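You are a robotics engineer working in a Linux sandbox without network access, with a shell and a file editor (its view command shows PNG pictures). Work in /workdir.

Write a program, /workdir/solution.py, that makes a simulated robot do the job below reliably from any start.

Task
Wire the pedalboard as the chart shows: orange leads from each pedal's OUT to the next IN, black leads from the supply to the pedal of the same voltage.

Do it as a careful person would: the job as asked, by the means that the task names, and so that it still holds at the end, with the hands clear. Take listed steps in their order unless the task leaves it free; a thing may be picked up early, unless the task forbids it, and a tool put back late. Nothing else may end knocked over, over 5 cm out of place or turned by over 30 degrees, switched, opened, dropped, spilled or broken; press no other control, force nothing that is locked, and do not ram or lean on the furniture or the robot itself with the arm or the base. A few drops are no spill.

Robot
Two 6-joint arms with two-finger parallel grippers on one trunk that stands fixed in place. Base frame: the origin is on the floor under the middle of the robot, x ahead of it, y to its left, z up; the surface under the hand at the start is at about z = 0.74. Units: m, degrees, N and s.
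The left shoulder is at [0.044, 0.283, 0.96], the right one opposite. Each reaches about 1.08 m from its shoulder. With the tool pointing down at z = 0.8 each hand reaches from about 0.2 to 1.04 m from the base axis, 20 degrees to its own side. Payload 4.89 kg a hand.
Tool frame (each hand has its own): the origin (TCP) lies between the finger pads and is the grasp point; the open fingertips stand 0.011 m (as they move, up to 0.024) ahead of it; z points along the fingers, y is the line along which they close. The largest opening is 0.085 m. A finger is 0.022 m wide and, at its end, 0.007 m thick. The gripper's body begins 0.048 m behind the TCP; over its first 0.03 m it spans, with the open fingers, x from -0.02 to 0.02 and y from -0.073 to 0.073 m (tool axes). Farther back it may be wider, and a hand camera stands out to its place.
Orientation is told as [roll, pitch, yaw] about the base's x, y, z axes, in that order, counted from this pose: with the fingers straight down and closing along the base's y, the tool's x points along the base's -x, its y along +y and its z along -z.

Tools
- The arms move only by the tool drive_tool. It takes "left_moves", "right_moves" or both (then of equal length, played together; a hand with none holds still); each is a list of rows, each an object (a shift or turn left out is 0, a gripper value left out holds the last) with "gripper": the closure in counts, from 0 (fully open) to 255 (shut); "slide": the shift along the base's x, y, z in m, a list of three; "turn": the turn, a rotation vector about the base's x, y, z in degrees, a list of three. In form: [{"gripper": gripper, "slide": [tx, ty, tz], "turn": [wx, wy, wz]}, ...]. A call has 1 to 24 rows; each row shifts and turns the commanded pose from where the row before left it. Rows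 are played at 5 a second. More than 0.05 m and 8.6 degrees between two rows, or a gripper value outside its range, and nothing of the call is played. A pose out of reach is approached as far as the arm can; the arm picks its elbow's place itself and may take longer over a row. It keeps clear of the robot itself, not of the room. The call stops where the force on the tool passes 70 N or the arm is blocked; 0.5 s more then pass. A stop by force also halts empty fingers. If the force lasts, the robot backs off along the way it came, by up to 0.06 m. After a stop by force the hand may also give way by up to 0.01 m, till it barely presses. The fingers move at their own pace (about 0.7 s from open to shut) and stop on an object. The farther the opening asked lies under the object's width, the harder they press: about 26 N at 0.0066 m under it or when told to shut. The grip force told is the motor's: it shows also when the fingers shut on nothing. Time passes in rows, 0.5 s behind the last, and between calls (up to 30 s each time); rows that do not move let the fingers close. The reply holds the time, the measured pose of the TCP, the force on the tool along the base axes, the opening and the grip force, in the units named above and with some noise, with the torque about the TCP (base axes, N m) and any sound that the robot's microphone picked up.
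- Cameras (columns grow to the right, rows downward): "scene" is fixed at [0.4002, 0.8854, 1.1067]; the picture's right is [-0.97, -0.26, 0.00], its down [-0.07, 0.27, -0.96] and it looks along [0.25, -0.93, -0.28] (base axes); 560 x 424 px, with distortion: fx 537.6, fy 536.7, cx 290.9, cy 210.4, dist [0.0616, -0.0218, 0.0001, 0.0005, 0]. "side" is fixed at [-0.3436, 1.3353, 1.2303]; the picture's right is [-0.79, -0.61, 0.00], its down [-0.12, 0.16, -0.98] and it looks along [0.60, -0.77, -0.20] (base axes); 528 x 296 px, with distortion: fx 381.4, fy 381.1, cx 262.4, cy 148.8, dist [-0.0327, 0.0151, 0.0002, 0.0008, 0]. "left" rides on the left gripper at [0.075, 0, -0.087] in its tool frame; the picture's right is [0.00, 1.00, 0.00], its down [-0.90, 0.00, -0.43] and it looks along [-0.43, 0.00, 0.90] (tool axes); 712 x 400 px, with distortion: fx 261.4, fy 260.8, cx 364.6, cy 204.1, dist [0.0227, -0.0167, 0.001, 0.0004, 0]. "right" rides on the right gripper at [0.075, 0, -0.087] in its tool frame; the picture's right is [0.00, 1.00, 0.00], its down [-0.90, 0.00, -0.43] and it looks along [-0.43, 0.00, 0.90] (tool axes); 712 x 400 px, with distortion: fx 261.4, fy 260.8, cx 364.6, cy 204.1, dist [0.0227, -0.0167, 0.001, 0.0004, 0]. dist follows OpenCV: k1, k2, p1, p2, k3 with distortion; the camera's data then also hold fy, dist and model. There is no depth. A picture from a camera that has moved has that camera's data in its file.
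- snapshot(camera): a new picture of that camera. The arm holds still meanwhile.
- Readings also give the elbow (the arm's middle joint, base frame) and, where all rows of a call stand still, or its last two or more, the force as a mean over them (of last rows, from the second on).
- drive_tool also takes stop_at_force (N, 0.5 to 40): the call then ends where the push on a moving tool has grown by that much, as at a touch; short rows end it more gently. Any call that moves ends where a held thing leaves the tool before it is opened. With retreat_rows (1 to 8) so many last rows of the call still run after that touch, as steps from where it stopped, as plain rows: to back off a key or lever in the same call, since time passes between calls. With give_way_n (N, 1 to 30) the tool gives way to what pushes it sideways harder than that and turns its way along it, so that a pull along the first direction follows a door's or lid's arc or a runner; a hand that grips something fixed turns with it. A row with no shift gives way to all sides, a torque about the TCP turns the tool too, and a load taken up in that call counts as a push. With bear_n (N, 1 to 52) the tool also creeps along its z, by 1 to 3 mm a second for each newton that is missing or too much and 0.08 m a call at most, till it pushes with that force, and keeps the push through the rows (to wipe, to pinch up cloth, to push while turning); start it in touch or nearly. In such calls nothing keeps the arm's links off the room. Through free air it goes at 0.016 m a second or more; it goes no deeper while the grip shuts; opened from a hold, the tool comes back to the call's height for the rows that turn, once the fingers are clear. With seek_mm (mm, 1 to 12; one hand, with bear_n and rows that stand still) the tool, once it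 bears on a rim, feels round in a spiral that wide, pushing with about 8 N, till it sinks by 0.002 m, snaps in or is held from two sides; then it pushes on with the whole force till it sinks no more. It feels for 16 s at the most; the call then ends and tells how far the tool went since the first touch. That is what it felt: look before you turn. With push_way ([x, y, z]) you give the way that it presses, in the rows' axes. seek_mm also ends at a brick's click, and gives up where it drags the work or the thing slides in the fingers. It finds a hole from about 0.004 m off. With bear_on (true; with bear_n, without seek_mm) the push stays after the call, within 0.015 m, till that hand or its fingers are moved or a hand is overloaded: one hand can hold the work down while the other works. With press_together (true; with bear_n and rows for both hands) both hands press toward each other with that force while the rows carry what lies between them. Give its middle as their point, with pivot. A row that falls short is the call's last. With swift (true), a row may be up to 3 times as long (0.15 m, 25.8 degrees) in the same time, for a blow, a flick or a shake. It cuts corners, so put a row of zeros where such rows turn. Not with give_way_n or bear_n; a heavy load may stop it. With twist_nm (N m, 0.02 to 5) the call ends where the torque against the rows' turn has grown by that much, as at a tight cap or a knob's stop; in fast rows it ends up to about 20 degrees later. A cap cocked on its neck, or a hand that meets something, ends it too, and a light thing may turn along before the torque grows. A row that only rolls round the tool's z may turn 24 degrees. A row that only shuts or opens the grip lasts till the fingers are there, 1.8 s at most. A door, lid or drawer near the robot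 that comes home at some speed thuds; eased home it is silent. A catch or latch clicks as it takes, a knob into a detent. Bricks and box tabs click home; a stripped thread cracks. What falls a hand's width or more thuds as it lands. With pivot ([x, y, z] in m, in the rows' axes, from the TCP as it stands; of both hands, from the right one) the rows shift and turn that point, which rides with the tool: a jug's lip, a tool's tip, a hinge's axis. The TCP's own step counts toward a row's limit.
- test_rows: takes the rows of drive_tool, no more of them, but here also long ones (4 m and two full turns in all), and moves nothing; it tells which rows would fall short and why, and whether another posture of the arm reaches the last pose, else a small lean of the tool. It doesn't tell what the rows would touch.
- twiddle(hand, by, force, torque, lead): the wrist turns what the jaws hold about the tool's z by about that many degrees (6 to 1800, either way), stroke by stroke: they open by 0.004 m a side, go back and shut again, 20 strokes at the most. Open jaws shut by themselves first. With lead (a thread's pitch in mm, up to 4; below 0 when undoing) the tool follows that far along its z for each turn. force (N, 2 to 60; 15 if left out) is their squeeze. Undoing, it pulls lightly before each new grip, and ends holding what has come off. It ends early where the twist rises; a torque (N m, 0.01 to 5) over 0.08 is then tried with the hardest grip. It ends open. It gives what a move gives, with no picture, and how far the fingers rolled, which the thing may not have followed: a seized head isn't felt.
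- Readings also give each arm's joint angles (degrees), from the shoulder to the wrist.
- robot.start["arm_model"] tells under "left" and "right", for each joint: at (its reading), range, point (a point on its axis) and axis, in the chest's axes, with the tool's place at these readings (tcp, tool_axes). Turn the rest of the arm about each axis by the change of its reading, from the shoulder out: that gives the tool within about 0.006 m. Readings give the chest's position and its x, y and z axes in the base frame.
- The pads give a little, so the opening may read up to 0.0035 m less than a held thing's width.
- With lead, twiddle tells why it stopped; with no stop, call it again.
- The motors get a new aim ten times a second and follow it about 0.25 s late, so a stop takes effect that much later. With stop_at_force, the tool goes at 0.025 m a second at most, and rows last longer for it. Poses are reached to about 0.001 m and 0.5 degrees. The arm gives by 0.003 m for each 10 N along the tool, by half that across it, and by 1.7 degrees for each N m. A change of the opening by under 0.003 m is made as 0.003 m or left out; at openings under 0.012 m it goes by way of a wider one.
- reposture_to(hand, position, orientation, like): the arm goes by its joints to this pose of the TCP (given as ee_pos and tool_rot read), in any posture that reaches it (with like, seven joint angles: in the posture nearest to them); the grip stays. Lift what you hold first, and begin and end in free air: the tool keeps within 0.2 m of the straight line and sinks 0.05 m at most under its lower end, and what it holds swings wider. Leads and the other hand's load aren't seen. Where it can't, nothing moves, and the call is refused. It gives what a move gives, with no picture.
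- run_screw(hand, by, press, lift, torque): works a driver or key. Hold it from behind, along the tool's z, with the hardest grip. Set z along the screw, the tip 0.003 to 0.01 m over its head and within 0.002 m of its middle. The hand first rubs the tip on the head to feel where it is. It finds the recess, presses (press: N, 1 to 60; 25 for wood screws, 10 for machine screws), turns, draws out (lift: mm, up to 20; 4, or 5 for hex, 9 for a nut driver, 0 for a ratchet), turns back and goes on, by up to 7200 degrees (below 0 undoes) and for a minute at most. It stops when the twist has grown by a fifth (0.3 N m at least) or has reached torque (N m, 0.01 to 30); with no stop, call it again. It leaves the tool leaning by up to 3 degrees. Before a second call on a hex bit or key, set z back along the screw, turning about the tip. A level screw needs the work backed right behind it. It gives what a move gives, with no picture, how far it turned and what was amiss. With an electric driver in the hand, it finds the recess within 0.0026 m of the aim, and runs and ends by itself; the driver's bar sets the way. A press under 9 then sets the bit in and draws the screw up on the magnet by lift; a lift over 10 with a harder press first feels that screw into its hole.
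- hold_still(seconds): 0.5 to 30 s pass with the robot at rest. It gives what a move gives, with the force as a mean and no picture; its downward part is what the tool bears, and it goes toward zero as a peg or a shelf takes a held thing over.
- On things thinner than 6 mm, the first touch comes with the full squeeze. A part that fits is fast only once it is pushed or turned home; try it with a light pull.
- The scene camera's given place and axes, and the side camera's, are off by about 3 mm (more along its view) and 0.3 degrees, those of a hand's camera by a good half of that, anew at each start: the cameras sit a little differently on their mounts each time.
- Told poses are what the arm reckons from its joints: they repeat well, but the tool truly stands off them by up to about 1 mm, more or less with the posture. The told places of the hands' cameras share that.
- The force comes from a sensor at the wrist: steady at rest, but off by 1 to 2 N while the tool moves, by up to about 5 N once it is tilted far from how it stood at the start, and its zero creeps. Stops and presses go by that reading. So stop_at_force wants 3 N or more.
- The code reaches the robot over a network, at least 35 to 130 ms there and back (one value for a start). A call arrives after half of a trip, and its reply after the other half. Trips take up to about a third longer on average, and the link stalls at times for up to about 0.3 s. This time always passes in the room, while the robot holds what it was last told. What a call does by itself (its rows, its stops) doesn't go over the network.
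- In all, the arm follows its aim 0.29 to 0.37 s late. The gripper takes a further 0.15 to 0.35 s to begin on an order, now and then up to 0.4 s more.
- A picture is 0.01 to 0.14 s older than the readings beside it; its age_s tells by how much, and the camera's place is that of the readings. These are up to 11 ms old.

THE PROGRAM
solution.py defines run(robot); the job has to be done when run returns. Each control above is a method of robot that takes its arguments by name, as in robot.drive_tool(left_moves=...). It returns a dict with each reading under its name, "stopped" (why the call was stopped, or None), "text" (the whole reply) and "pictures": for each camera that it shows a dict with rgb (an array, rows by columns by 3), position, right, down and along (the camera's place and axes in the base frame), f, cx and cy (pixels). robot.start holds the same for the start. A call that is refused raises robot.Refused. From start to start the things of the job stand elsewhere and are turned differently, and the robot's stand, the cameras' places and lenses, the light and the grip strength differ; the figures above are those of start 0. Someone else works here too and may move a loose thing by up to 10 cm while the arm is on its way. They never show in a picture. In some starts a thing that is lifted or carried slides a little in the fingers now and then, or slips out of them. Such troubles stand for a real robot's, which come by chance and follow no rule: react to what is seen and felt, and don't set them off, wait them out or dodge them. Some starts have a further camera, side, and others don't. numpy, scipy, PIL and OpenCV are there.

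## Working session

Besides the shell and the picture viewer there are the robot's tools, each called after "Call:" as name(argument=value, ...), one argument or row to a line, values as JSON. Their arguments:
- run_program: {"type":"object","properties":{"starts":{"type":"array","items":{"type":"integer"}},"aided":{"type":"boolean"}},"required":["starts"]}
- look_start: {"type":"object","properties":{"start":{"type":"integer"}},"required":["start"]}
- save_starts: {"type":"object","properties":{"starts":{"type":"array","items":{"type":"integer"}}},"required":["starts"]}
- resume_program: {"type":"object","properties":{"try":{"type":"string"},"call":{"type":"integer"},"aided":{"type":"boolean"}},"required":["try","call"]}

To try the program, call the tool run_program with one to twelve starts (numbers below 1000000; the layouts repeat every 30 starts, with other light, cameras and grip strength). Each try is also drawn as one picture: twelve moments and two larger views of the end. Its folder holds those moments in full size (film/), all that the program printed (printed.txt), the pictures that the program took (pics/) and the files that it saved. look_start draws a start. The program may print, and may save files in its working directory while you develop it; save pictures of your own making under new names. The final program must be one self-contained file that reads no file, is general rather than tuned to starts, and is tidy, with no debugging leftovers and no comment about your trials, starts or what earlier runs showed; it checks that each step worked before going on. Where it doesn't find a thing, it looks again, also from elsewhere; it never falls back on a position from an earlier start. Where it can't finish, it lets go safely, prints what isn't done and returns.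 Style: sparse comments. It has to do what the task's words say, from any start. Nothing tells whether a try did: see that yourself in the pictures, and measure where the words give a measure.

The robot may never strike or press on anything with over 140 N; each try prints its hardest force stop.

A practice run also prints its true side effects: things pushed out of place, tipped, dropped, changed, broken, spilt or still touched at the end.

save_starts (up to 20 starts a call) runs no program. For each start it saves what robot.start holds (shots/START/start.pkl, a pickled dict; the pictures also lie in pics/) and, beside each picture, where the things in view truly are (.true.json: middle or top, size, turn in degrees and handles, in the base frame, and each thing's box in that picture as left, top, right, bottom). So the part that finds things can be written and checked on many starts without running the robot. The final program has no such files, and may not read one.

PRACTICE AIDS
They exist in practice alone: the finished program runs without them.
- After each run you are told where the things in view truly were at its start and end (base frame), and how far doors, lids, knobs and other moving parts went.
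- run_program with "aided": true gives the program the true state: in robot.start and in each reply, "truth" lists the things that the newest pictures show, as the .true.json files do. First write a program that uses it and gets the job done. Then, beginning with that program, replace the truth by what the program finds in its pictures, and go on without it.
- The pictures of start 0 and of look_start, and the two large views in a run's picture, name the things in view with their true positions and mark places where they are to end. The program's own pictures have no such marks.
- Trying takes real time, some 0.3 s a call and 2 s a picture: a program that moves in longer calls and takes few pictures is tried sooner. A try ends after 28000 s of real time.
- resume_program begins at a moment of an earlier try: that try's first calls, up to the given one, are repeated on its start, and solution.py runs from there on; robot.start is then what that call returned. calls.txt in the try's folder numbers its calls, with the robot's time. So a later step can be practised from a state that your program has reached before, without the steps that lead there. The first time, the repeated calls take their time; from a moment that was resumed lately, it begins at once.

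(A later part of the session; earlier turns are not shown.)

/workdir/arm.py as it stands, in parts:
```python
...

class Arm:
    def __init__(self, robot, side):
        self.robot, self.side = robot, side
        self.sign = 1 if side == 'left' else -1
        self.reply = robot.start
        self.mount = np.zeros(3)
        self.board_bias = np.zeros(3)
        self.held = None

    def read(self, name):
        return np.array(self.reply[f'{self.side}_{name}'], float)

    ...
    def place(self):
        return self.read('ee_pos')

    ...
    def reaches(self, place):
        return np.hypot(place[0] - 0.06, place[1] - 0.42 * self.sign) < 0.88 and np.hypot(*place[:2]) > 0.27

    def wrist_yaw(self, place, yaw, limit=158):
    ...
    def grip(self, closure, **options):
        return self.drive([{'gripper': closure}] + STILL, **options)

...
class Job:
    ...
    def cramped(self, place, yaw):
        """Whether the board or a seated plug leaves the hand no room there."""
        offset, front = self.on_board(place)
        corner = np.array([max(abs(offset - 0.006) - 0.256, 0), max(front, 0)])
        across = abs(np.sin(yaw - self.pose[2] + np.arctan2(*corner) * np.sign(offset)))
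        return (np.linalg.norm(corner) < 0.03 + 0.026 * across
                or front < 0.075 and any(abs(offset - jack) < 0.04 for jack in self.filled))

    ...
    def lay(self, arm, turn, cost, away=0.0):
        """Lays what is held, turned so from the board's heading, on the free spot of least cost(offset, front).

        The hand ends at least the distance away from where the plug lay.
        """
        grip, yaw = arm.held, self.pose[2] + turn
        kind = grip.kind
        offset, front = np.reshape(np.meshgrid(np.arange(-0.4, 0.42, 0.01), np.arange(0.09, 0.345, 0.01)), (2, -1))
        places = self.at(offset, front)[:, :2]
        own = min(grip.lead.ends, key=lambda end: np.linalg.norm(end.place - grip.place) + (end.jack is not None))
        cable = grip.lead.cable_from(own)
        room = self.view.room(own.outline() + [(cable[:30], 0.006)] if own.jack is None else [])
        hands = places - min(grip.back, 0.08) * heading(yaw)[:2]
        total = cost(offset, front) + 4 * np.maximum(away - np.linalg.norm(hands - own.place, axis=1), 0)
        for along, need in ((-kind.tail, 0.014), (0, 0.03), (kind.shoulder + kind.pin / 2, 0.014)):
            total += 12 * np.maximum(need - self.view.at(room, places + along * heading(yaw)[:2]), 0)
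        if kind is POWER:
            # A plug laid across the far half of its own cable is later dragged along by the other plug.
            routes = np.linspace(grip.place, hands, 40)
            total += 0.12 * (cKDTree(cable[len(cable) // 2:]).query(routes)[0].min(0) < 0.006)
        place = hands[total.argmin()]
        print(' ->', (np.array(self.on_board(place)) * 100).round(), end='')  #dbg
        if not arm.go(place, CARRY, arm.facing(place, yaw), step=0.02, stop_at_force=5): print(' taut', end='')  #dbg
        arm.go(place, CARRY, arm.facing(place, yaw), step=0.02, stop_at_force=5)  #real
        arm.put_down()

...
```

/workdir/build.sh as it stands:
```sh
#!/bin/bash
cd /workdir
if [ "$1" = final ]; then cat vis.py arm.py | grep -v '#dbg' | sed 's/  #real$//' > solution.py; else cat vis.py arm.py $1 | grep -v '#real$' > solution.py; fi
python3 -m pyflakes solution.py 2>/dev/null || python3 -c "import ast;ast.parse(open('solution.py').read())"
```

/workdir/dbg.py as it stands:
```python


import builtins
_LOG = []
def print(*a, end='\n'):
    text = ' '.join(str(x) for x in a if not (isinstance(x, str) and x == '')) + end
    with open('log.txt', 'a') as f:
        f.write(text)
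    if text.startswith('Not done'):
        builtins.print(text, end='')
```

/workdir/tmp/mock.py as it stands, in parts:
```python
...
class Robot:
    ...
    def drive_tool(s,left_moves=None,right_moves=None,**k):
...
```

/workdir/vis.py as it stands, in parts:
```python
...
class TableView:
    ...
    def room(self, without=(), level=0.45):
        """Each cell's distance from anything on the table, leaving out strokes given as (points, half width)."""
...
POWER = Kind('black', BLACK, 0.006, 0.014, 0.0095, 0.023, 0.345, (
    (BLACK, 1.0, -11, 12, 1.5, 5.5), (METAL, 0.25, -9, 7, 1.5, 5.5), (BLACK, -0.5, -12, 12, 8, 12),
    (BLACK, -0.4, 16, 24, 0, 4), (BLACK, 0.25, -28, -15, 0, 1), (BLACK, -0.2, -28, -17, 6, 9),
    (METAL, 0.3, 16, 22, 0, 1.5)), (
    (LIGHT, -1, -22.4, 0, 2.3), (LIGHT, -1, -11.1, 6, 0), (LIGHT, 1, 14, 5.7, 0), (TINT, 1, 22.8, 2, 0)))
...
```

```bash
cd /workdir && python3 - <<'EOF'
import re,collections
t=collections.defaultdict(str)
for l in open('runs/038_start931/reach.txt'):
    a,b=l.split('|');x,y,turn=a.split()
    c='.' if 'every row' in b else ('B' if "robot's body" in b else 'o')
    t[(float(x),float(y))]+=c
xs=sorted({k[0] for k in t});ys=sorted({k[1] for k in t})
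print('     ',*[f'{y:6}' for y in ys])
for x in xs: print(f'{x:5}',*[f'{t[x,y]:>6}' for y in ys])
EOF
grep "body" runs/038_start931/reach.txt | cut -c1-220
```

```text
        -0.4  -0.29   -0.2   -0.1    0.0    0.1    0.2  0.283  0.365   0.45
 0.26  ooooo  ooooo  .o.o.  .....  .....  .....  .....  BBBBB  BBBBB  BBBBB
 0.29  .....  .o...  .....  .....  .....  .....  .....  BBBBB  BBBBB  BBBBB
 0.32  .....  .....  .....  .....  .....  .....  .....  .....  BBBBB  BBBBB
 0.35  .....  .....  .....  .....  .....  .....  .....  .....  .....  .....
 0.38  .....  .....  .....  .....  .....  .....  .....  .....  .....  .....
0.26 0.283 0 | "left hand would fall short: row 3, 4 (row 3: the arm would meet the robot's body; short by 0.024 m and 0.0 degrees; no clear posture reaches the last pose from here; it does with the tool turned by [-15.0
0.26 0.283 90 | "left hand would fall short: row 3, 4 (row 3: the arm would meet the robot's body; short by 0.023 m and 0.0 degrees; another posture of the arm reaches the last pose)"
0.26 0.283 -90 | "left hand would fall short: row 3, 4 (row 3: the arm would meet the robot's body; short by 0.024 m and 0.0 degrees; another posture of the arm reaches the last pose)"
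0.26 0.283 140 | "left hand would fall short: row 3, 4 (row 3: the arm would meet the robot's body; short by 0.023 m and 0.0 degrees; another posture of the arm reaches the last pose)"
0.26 0.283 -140 | "left hand would fall short: row 3, 4 (row 3: the arm would meet the robot's body; short by 0.023 m and 0.0 degrees; another posture of the arm reaches the last pose)"
0.26 0.365 0 | "left hand would fall short: row 1, 2, 3, 4 (row 1: the arm would meet the robot's body; short by 0.023 m and 1.0 degrees; another posture of the arm reaches the last pose)"
0.26 0.365 90 | "left hand would fall short: row 1, 2, 3, 4 (row 1: the arm would meet the robot's body; short by 0.007 m and 1.0 degrees; another posture of the arm reaches the last pose)"
0.26 0.365 -90 | "left hand would fall short: row 2, 3, 4 (row 2: the arm would meet the robot's body; short by 0.0 m and 26.0 degrees; another posture of the arm reaches the last pose)"
0.26 0.365 140 | "left hand would fall short: row 2, 3, 4 (row 2: the arm would meet the robot's body; short by 0.0 m and 63.0 degrees; another posture of the arm reaches the last pose)"
0.26 0.365 -140 | "left hand would fall short: row 1, 2, 3, 4 (row 1: the arm would meet the robot's body; short by 0.003 m and 0.0 degrees; another posture of the arm reaches the last pose)"
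0.26 0.45 0 | "left hand would fall short: row 1, 2, 3, 4 (row 1: the arm would meet the robot's body; short by 0.03 m and 1.0 degrees; another posture of the arm reaches the last pose)"
0.26 0.45 90 | "left hand would fall short: row 1, 2, 3, 4 (row 1: the arm would meet the robot's body; short by 0.034 m and 5.0 degrees; another posture of the arm reaches the last pose)"
0.26 0.45 -90 | "left hand would fall short: row 1, 2, 3, 4 (row 1: the arm would meet the robot's body; short by 0.013 m and 1.0 degrees; another posture of the arm reaches the last pose)"
0.26 0.45 140 | "left hand would fall short: row 1, 2, 3, 4 (row 1: the arm would meet the robot's body; short by 0.004 m and 1.0 degrees; another posture of the arm reaches the last pose)"
0.26 0.45 -140 | "left hand would fall short: row 1, 2, 3, 4 (row 1: the arm would meet the robot's body; short by 0.015 m and 2.0 degrees; another posture of the arm reaches the last pose)"
0.29 0.283 0 | "left hand would fall short: row 4 (row 4: the arm would meet the robot's body; short by 0.026 m and 0.0 degrees; no clear posture reaches the last pose from here; it does with the tool turned by [-15.0, 0
0.29 0.283 90 | "left hand would fall short: row 4 (row 4: the arm would meet the robot's body; short by 0.025 m and 0.0 degrees; no clear posture reaches the last pose from here; it does with the tool turned by [0.0, -1
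0.29 0.283 -90 | "left hand would fall short: row 4 (row 4: the arm would meet the robot's body; short by 0.026 m and 0.0 degrees; no clear posture reaches the last pose from here; it does with the tool turned by [0.0, 1
0.29 0.283 140 | "left hand would fall short: row 4 (row 4: the arm would meet the robot's body; short by 0.024 m and 0.0 degrees; no clear posture reaches the last pose from here; it does with the tool turned by [1.0, -
0.29 0.283 -140 | "left hand would fall short: row 4 (row 4: the arm would meet the robot's body; short by 0.025 m and 0.0 degrees; no clear posture reaches the last pose from here; it does with the tool turned by [11.0,
0.29 0.365 0 | "left hand would fall short: row 3, 4 (row 3: the arm would meet the robot's body; short by 0.029 m and 0.0 degrees; no clear posture reaches the last pose from here; it does with the tool turned by [-14.0
0.29 0.365 90 | "left hand would fall short: row 3, 4 (row 3: the arm would meet the robot's body; short by 0.029 m and 0.0 degrees; another posture of the arm reaches the last pose)"
0.29 0.365 -90 | "left hand would fall short: row 3, 4 (row 3: the arm would meet the robot's body; short by 0.029 m and 0.0 degrees; another posture of the arm reaches the last pose)"
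0.29 0.365 140 | "left hand would fall short: row 3, 4 (row 3: the arm would meet the robot's body; short by 0.029 m and 0.0 degrees; another posture of the arm reaches the last pose)"
0.29 0.365 -140 | "left hand would fall short: row 3, 4 (row 3: the arm would meet the robot's body; short by 0.029 m and 0.0 degrees; another posture of the arm reaches the last pose)"
0.29 0.45 0 | "left hand would fall short: row 3, 4 (row 3: the arm would meet the robot's body; short by 0.034 m and 0.0 degrees; another posture of the arm reaches the last pose)"
0.29 0.45 90 | "left hand would fall short: row 3, 4 (row 3: the arm would meet the robot's body; short by 0.034 m and 0.0 degrees; another posture of the arm reaches the last pose)"
0.29 0.45 -90 | "left hand would fall short: row 3, 4 (row 3: the arm would meet the robot's body; short by 0.034 m and 0.0 degrees; another posture of the arm reaches the last pose)"
0.29 0.45 140 | "left hand would fall short: row 3, 4 (row 3: the arm would meet the robot's body; short by 0.034 m and 0.0 degrees; another posture of the arm reaches the last pose)"
0.29 0.45 -140 | "left hand would fall short: row 3, 4 (row 3: the arm would meet the robot's body; short by 0.034 m and 0.0 degrees; another posture of the arm reaches the last pose)"
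0.32 0.365 0 | "left hand would fall short: row 4 (row 4: the arm would meet the robot's body; short by 0.03 m and 0.0 degrees; no clear posture reaches the last pose from here; it does with the tool turned by [-14.0, -4
0.32 0.365 90 | "left hand would fall short: row 4 (row 4: the arm would meet the robot's body; short by 0.029 m and 0.0 degrees; no clear posture reaches the last pose from here; it does with the tool turned by [4.0, -1
0.32 0.365 -90 | "left hand would fall short: row 4 (row 4: the arm would meet the robot's body; short by 0.032 m and 0.0 degrees; no clear posture reaches the last pose from here; it does with the tool turned by [-4.0, 
0.32 0.365 140 | "left hand would fall short: row 4 (row 4: the arm would meet the robot's body; short by 0.029 m and 0.0 degrees; no clear posture reaches the last pose from here; it does with the tool turned by [6.0, -
0.32 0.365 -140 | "left hand would fall short: row 4 (row 4: the arm would meet the robot's body; short by 0.03 m and 0.0 degrees; no clear posture reaches the last pose from here; it does with the tool turned by [8.0, 1
0.32 0.45 0 | "left hand would fall short: row 4 (row 4: the arm would meet the robot's body; short by 0.04 m and 0.0 degrees; no clear posture reaches the last pose from here; it does with the tool turned by [-13.0, -8.
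0.32 0.45 90 | "left hand would fall short: row 4 (row 4: the arm would meet the robot's body; short by 0.039 m and 0.0 degrees; no clear posture reaches the last pose from here; it does with the tool turned by [8.0, -13
0.32 0.45 -90 | "left hand would fall short: row 4 (row 4: the arm would meet the robot's body; short by 0.04 m and 0.0 degrees; no clear posture reaches the last pose from here; it does with the tool turned by [-8.0, 13
0.32 0.45 140 | "left hand would fall short: row 4 (row 4: the arm would meet the robot's body; short by 0.039 m and 0.0 degrees; no clear posture reaches the last pose from here; it does with the tool turned by [9.0, -1
0.32 0.45 -140 | "left hand would fall short: row 4 (row 4: the arm would meet the robot's body; short by 0.04 m and 0.0 degrees; no clear posture reaches the last pose from here; it does with the tool turned by [5.0, 14
```

```bash
cd /workdir && for f in runs/0{2,3}*/log.txt; do grep -H -o -E "HOOKED \[[^]]*\]|UNSEATED [-0-9.]*| z[0-9]{2,3} " $f | tr '\n' ' '; done | sed 's/runs/\nruns/g'; echo; for f in runs/03[3-7]*/log.txt; do head -1 $f | cut -c1-28; done | sort | uniq | awk '{print $2,$3,$4}' | tr '\n' ';'; sed -n 312,325p arm.py
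```

```text
runs/037_start779/log.txt:HOOKED [ 0.623 -0.096  0.872] 
runs/037_start779/log.txt:UNSEATED 0.0 
runs/037_start790/log.txt: z27  
runs/037_start790/log.txt: z25  
runs/037_start931/log.txt: z119  
runs/037_start931/log.txt: z117  
0.6259 -0.0046 0.0153];0.6277 -0.0049 0.014;0.6281 -0.0709 0.0092];0.6286 -0.0711 0.0142];0.6331 0.0354 -0.0019];0.6334 0.0017 -0.0409];0.6384 -0.1473 -0.0282];0.6389 -0.1488 -0.0319];0.6404 -0.1483 -0.0283];0.641 -0.0795 -0.012;0.6426 -0.0633 -0.0349];0.6806 -0.02 -0.0092];0.6811 -0.1037 -0.032;0.6814 -0.0293 0.031;0.6816 -0.0191 -0.0054];0.6861 -0.1188 0.0279];0.6891 -0.119 0.0278];0.6917 -0.0274 -0.0326];0.6928 -0.0265 -0.0343];0.6974 -0.0794 0.0195];0.6974 -0.0796 0.0194];0.7236 0.0256 -0.0209];0.7262 0.0387 -0.0213];0.7317 -0.0476 -0.0253];0.7325 -0.0466 -0.0232];0.7381 -0.0503 0.0044];0.7391 -0.0493 0.0058];0.7441 -0.0074 -0.0207];0.7446 -0.0093 -0.018;0.7779 -0.003 -0.0395];0.7883 -0.0685 0.0067];0.7885 -0.0695 0.0063];0.0058 0.0363] [0.68;0.0236 0.0405] [0.78;0.0385 0.0195] [0.79;0.0367 0.0196] [0.79;            way = path[i - 3] - path[i + 3]
            yaw, back = np.arctan2(way[1], way[0]), unseen + kind.tail + 0.005 * i
            if not self.cramped(path[i], yaw):
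                strand = np.linalg.norm(path[abs(np.arange(len(path)) - i) > 8] - path[i], axis=1).min()
                squeeze = max(0.022 - min(self.view.at(room, path[i][None])[0], strand), 0)
                grips.append(Grip(lead, kind, path[i], yaw, back, 1 + 3 * back + 60 * squeeze + self.retries(path[i])))
        return grips

    def best_grip(self, lead, plugs, bias=lambda grip: 0):
        grips = [self.body_grip(lead, plug) for plug in plugs if plug]
        grips += [grip for plug in plugs for grip in self.cable_grips(lead, plug)]
        grips = [grip for grip in grips if grip.cost < np.inf and any(arm.reaches(grip.place) for arm in self.arms)]
        if not grips:
            raise NotFound('there is no place to take the lead by')
```

```bash
cd /workdir && cat > exp9.py <<'EOF'
import numpy as np
def run(robot):
    def rows(a, b):
        n = 12
        return [{'slide': ((np.array(b) - a) / n).tolist()}] * n + [{}]
    r = robot.drive_tool(left_moves=rows(robot.start['left_ee_pos'], [0.42, 0.2, 1.03]), right_moves=rows(robot.start['right_ee_pos'], [0.36, -0.5, 1.06]))
    p0 = np.array(r['left_ee_pos'])
    out = open('reach.txt', 'w')
    for x in (0.27, 0.3, 0.33, 0.36, 0.4, 0.45, 0.5, 0.56, 0.62):
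        for y in (-0.5, -0.45, -0.4, -0.35, -0.3, -0.25, -0.2, 0.24, 0.32, 0.40, 0.48):
            for turn in (0, -100, -150):
                straight = np.degrees(np.arctan2(y - 0.283, x - 0.044))
                yaw = straight + turn
                rows = [{'slide': (np.array([x, y, 0.87]) - p0).tolist(), 'turn': [0, 0, yaw * 0.7]}, {'turn': [0, 0, yaw * 0.3]},
                        {'slide': [0, 0, -0.06]}, {'slide': [0, 0, -0.045]}]
                try:
                    r = robot.test_rows(left_moves=rows)
                    text = r['text'] if isinstance(r, dict) else str(r)
                except robot.Refused as e:
                    text = 'REFUSED ' + str(e)
                out.write(f'{x} {y} {turn} | {text!r}\n'); out.flush()
EOF
cp exp9.py solution.py
```

```text
(no output)
```

Call:
run_program(
  starts=[931],
  aided=true,
)

```text
start 931: the program ran to its end; ended at 41 s after 298 calls; force stops 0; side effects: none; picture: runs/039_start931/film.png
truly, at the start (base frame, m): patch lead middle [0.685, 0.163, 0.744]; patch plug middle [0.682, 0.226, 0.747], turned 52.0 degrees; patch plug middle [0.715, 0.252, 0.747], turned 43.0 degrees; patch lead middle [0.566, -0.146, 0.743]; patch plug middle [0.554, -0.028, 0.747], turned 3.0 degrees; patch plug middle [0.596, -0.031, 0.747], turned 139.0 degrees; patch lead middle [0.572, -0.389, 0.743]; patch plug middle [0.554, -0.272, 0.747], turned 6.0 degrees; patch plug middle [0.596, -0.273, 0.747], turned 142.0 degrees; power lead middle [0.438, 0.113, 0.743]; power plug middle [0.39, 0.21, 0.746], turned 42.0 degrees; power plug middle [0.431, 0.221, 0.746], turned 21.0 degrees; power lead middle [0.531, -0.249, 0.743]; power plug middle [0.453, -0.173, 0.746],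 turned 51.0 degrees; power plug middle [0.488, -0.149, 0.746], turned 40.0 degrees; power lead middle [0.477, -0.421, 0.743]
truly, at the end (base frame, m): patch lead middle [0.685, 0.163, 0.744]; patch plug middle [0.682, 0.226, 0.747], turned 52.0 degrees; patch plug middle [0.715, 0.252, 0.747], turned 43.0 degrees; patch lead middle [0.566, -0.146, 0.743]; patch plug middle [0.554, -0.028, 0.747], turned 3.0 degrees; patch plug middle [0.596, -0.031, 0.747], turned 139.0 degrees; patch lead middle [0.572, -0.389, 0.743]; patch plug middle [0.554, -0.272, 0.747], turned 6.0 degrees; patch plug middle [0.596, -0.273, 0.747], turned 142.0 degrees; power lead middle [0.438, 0.113, 0.743]; power plug middle [0.39, 0.21, 0.746], turned 42.0 degrees; power plug middle [0.431, 0.221, 0.746], turned 21.0 degrees; power lead middle [0.531, -0.249, 0.743]; power plug middle [0.453, -0.173, 0.746], turned 51.0 degrees; power plug middle [0.488, -0.149, 0.746], turned 40.0 degrees; power lead middle [0.477, -0.421, 0.743]
```

```bash
cd /workdir && ./build.sh final && python3 - <<'EOF'
import re,collections
t=collections.defaultdict(str)
for l in open('runs/039_start931/reach.txt'):
    a,b=l.split('|');x,y,turn=a.split()
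    c='.' if 'every row' in b else ('B' if "robot's body" in b else 'o' if 'other arm' in b else '?')
    if c!='.' and not re.search(r'row [0-9, ]*4 \(',b): c=','
    t[(float(x),float(y))]+=c
xs=sorted({k[0] for k in t});ys=sorted({k[1] for k in t})
print('     ',*[f'{y:6}' for y in ys])
for x in xs: print(f'{x:5}',*[f'{t[x,y]:>6}' for y in ys])
EOF
```

```text
        -0.5  -0.45   -0.4  -0.35   -0.3  -0.25   -0.2   0.24   0.32    0.4   0.48
 0.27    ooo    ooo    ooo    ooo    ooo    ooo    ...    ...    BBB    BBB    BBB
  0.3    ooo    ooo    ooo    .,.    ,..    ...    ...    ...    BBB    BBB    BBB
 0.33    ooo    ooo    ooo    ...    ...    ...    ...    ...    ...    BBB    ...
 0.36    ooo    ooo    ooo    ...    ...    ...    ...    ...    ...    ...    ...
  0.4    ooo    ooo    ooo    ...    ...    ...    ...    ...    ...    ...    ...
 0.45    ???    ???    ...    ...    ...    ...    ...    ...    ...    ...    ...
  0.5    ???    ???    ???    ...    ...    ...    ...    ...    ...    ...    ...
 0.56    ???    ???    ???    ,,,    ...    ...    ...    ...    ...    ...    ...
 0.62    ???    ???    ???    ???    ...    ...    ...    ...    ...    ...    ...
```

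```bash
cd /workdir && python3 - <<'EOF'
import re,glob
rows=[]
for f in sorted(glob.glob('runs/0[23]*/log.txt')):
    for n,l in enumerate(open(f),1):
        for m in re.finditer(r'grip ([-0-9.]+),([-0-9.]+),([-0-9.]+) hole \S+(?: [-0-9.]+\]\])? (in|BLOCKED) (\S+)',l):
            rows.append((float(m[3]),float(m[1]),float(m[2]),m[4],m[5],f.split('/')[1],n))
print(len(rows), sum(r[3]=='BLOCKED' for r in rows))
for r in sorted(rows):
    if abs(r[0])>5 or r[3]=='BLOCKED': print(r)
EOF
```

```text
609 32
(-10.9, -2.9, 3.0, 'BLOCKED', '19:-2', '037_start931', 10)
(-9.7, -2.4, 2.6, 'BLOCKED', '3:1', '037_start931', 10)
(-9.7, 0.0, 2.2, 'BLOCKED', '-4:-0', '023_start96', 31)
(-9.5, 2.1, 2.2, 'in', '-0:1', '035_start121', 19)
(-8.9, -2.1, 2.6, 'BLOCKED', '14:-5', '037_start931', 10)
(-8.6, -2.2, 2.4, 'in', '19:-1', '023_start61', 23)
(-8.6, -1.2, 2.2, 'in', '18:-2', '034_start126', 12)
(-7.7, -1.6, 1.8, 'in', '19:-1', '023_start70', 17)
(-7.7, -1.6, 2.0, 'in', '19:-2', '023_start70', 13)
(-7.7, -1.4, 2.2, 'in', '19:-2', '034_start94', 11)
(-7.4, -1.7, 2.0, 'in', '2:0', '035_start121', 10)
(-7.4, -1.4, 2.0, 'in', '18:-2', '034_start89', 12)
(-7.4, -1.1, 1.8, 'in', '18:-0', '035_start82', 11)
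(-7.4, -1.1, 2.0, 'in', '12:-1', '037_start790', 19)
(-7.4, -0.4, 2.2, 'in', '19:-1', '037_start816', 13)
(-7.4, 0.1, 2.2, 'in', '18:1', '023_start96', 16)
(-6.9, -1.5, 1.6, 'in', '19:-1', '034_start82', 11)
(-6.9, -0.5, 2.0, 'BLOCKED', '1:0', '023_start62', 16)
(-6.6, -2.0, 1.8, 'in', '19:-2', '037_start790', 20)
(-6.3, -2.3, 1.4, 'in', '18:-2', '037_start637', 12)
(-6.3, -1.4, 1.8, 'in', '19:-2', '023_start96', 15)
(-6.3, -0.5, 1.8, 'in', '20:-1', '023_start62', 20)
(-6.0, -1.2, 1.8, 'BLOCKED', '2:1', '035_start121', 10)
(-5.7, 2.8, 1.4, 'BLOCKED', '1:2', '034_start82', 43)
(-5.4, -1.5, 1.6, 'BLOCKED', '2:2', '035_start121', 10)
(-5.4, 3.0, 1.4, 'BLOCKED', '3:2', '034_start82', 43)
(-5.4, 3.4, 1.4, 'BLOCKED', '2:-0', '034_start82', 43)
(-5.2, -0.2, 1.2, 'in', '0:1', '035_start88', 22)
(-3.2, -1.0, 1.0, 'BLOCKED', '2:2', '023_start61', 25)
(-3.2, 1.8, 0.8, 'BLOCKED', '18:-2', '034_start99', 10)
(-2.3, -1.2, 0.6, 'BLOCKED', '3:0', '023_start61', 25)
(-2.3, 1.0, 0.4, 'BLOCKED', '1:1', '023_start61', 14)
(-2.0, -1.0, 0.8, 'BLOCKED', '8:-2', '035_start76', 11)
(-1.1, 1.7, -0.4, 'BLOCKED', '5:-0', '023_start62', 16)
(-0.9, -1.5, 0.4, 'BLOCKED', '11:2', '023_start96', 11)
(-0.3, -1.4, 0.4, 'BLOCKED', '1:0', '023_start96', 20)
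(-0.3, -0.6, 0.6, 'BLOCKED', '-2:2', '034_start55', 14)
(0.0, 2.5, -1.8, 'BLOCKED', '2:1', '023_start61', 14)
(0.0, 2.5, -1.4, 'BLOCKED', '13:-0', '023_start62', 16)
(0.3, 0.3, 0.0, 'BLOCKED', '-0:-0', '023_start62', 11)
(0.3, 1.4, -0.2, 'BLOCKED', '14:-6', '023_start61', 14)
(0.6, 0.1, 0.0, 'BLOCKED', '2:-0', '023_start96', 11)
(0.6, 0.6, 0.0, 'BLOCKED', '3:-0', '023_start68', 8)
(0.9, -1.3, 0.4, 'BLOCKED', '2:0', '023_start96', 20)
(1.1, -1.1, 0.2, 'BLOCKED', '2:0', '023_start75', 9)
(1.4, -0.2, 0.4, 'BLOCKED', '12:-5', '023_start96', 11)
(1.4, 0.6, 0.2, 'BLOCKED', '15:-5', '023_start68', 8)
(1.4, 0.8, 0.2, 'BLOCKED', '19:-2', '023_start68', 8)
(2.0, -1.2, 0.4, 'BLOCKED', '2:1', '023_start96', 20)
(3.4, -0.0, 0.8, 'BLOCKED', '1:2', '023_start61', 25)
```

```bash
cd /workdir && cp arm.py tmp/arm_v7.py && python3 - <<'EOF'
s=open('arm.py').read()
s=s.replace('''class Arm:
    def __init__(self, robot, side):''','''def shoulder_room(places):
    """How far places lie outside the zones before the shoulders, where neither hand gets down to the table."""
    return np.hypot(places[..., 0] - 0.06, abs(places[..., 1]) - 0.42) - 0.282


class Arm:
    def __init__(self, robot, side):''')
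s=s.replace('''        return np.hypot(place[0] - 0.06, place[1] - 0.42 * self.sign) < 0.88 and np.hypot(*place[:2]) > 0.27
''','''        x, y = place[0], place[1] * self.sign
        return np.hypot(x - 0.06, y - 0.42) < 0.88 and np.hypot(x, y) > 0.27 and y > -0.36 and shoulder_room(place) > 0
''')
s=s.replace('''        """Whether the board or a seated plug leaves the hand no room there."""
''','''        """Whether no hand reaches there, or the board or a seated plug leaves it no room."""
''')
s=s.replace('''        return (np.linalg.norm(corner) < 0.03 + 0.026 * across
                or front''','''        return (not any(arm.reaches(place) for arm in self.arms) or np.linalg.norm(corner) < 0.03 + 0.026 * across
                or front''')
s=s.replace('''        grips = [grip for grip in grips if grip.cost < np.inf and any(arm.reaches(grip.place) for arm in self.arms)]
''','''        grips = [grip for grip in grips if grip.cost < np.inf]
''')
s=s.replace('''        if kind is POWER:
            # A plug laid across''','''        total += 12 * np.maximum(0.012 - np.minimum(shoulder_room(places), shoulder_room(hands)), 0)
        if kind is POWER:
            # A plug laid across''')
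open('arm.py','w').write(s)
EOF
diff tmp/arm_v7.py arm.py; ./build.sh dbg.py; awk 'length>120' <(cat vis.py arm.py | grep -v '#dbg'); timeout 500 python3 tmp/mock.py 017_start64 1.0 | tail -5; tail -5 log.txt | cut -c1-200; rm -f log.txt
for f in runs/0{2,3}*/log.txt; do echo $(( $(echo $f | sed 's/.*start\([0-9]*\).*/\1/') % 30 )) $(head -1 $f | cut -c1-28); done | sort -n | uniq -w2
```

```text
41a42,46
> def shoulder_room(places):
>     """How far places lie outside the zones before the shoulders, where neither hand gets down to the table."""
>     return np.hypot(places[..., 0] - 0.06, abs(places[..., 1]) - 0.42) - 0.282
> 
> 
75c80,81
<         return np.hypot(place[0] - 0.06, place[1] - 0.42 * self.sign) < 0.88 and np.hypot(*place[:2]) > 0.27
---
>         x, y = place[0], place[1] * self.sign
>         return np.hypot(x - 0.06, y - 0.42) < 0.88 and np.hypot(x, y) > 0.27 and y > -0.36 and shoulder_room(place) > 0
282c288
<         """Whether the board or a seated plug leaves the hand no room there."""
---
>         """Whether no hand reaches there, or the board or a seated plug leaves it no room."""
286c292
<         return (np.linalg.norm(corner) < 0.03 + 0.026 * across
---
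>         return (not any(arm.reaches(place) for arm in self.arms) or np.linalg.norm(corner) < 0.03 + 0.026 * across
323c329
<         grips = [grip for grip in grips if grip.cost < np.inf and any(arm.reaches(grip.place) for arm in self.arms)]
---
>         grips = [grip for grip in grips if grip.cost < np.inf]
429a436
>         total += 12 * np.maximum(0.012 - np.minimum(shoulder_room(places), shoulder_room(hands)), 0)
Not done: FUZZ OUT to CHORUS IN; CHORUS OUT to ECHO IN; ECHO OUT to AMP IN; SUPPLY to ECHO; SUPPLY to CHORUS; SUPPLY to FUZZ. Last setback: the lead is no longer there.
456
spread l@11,10,19 c2.3 cable0.09 w13.0
spread SETBACK the lead is no longer there
spread SETBACK the lead is no longer there
spread l@10,12,1 c2.4 cable0.11 w13.0
Not done: FUZZ OUT to CHORUS IN; CHORUS OUT to ECHO IN; ECHO OUT to AMP IN; SUPPLY to ECHO; SUPPLY to CHORUS; SUPPLY to FUZZ. Last setback: the lead is no longer there.
0 [ 0.7344 0.0306 -0.0384] [
1 [ 0.6384 -0.1473 -0.0282] [
2 [ 0.6416 -0.0643 -0.0418] [
3 [ 0.6803 -0.0122 0.0301] [
4 [ 0.6917 -0.0274 -0.0326] [
5 [ 0.6819 -0.0477 0.0124] [
6 [ 0.7308 -0.0472 -0.02 ] [
7 [ 0.6259 -0.0046 0.0153] [
8 [ 0.6964 0.0263 -0.0075] [
9 [ 0.6861 -0.1188 0.0279] [
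10 [ 0.6334 0.0017 -0.0409] [
11 [0.7782 0.0236 0.0405] [0.78
12 [ 0.6811 -0.1037 -0.032 ] [
13 [ 0.6935 0.004 -0.0157] [
14 [ 0.7779 -0.003 -0.0395] [
15 [0.6883 0.0058 0.0363] [0.68
16 [ 0.6814 -0.0293 0.031 ] [
17 [ 0.7419 -0.0442 -0.0295] [
18 [ 0.7381 -0.0503 0.0044] [
19 [ 0.7787 -0.1578 0.0146] [
20 [ 0.7236 0.0256 -0.0209] [
21 [ 0.7883 -0.0685 0.0067] [
22 [ 0.6974 -0.0794 0.0195] [
23 [ 0.641 -0.0795 -0.012 ] [
24 [ 0.6331 0.0354 -0.0019] [0
25 [ 0.6806 -0.02 -0.0092] [
26 [ 0.7262 0.0387 -0.0213] [
27 [ 0.7441 -0.0074 -0.0207] [
28 [0.798 0.0385 0.0195] [0.79
29 [ 0.6281 -0.0709 0.0092] [
```

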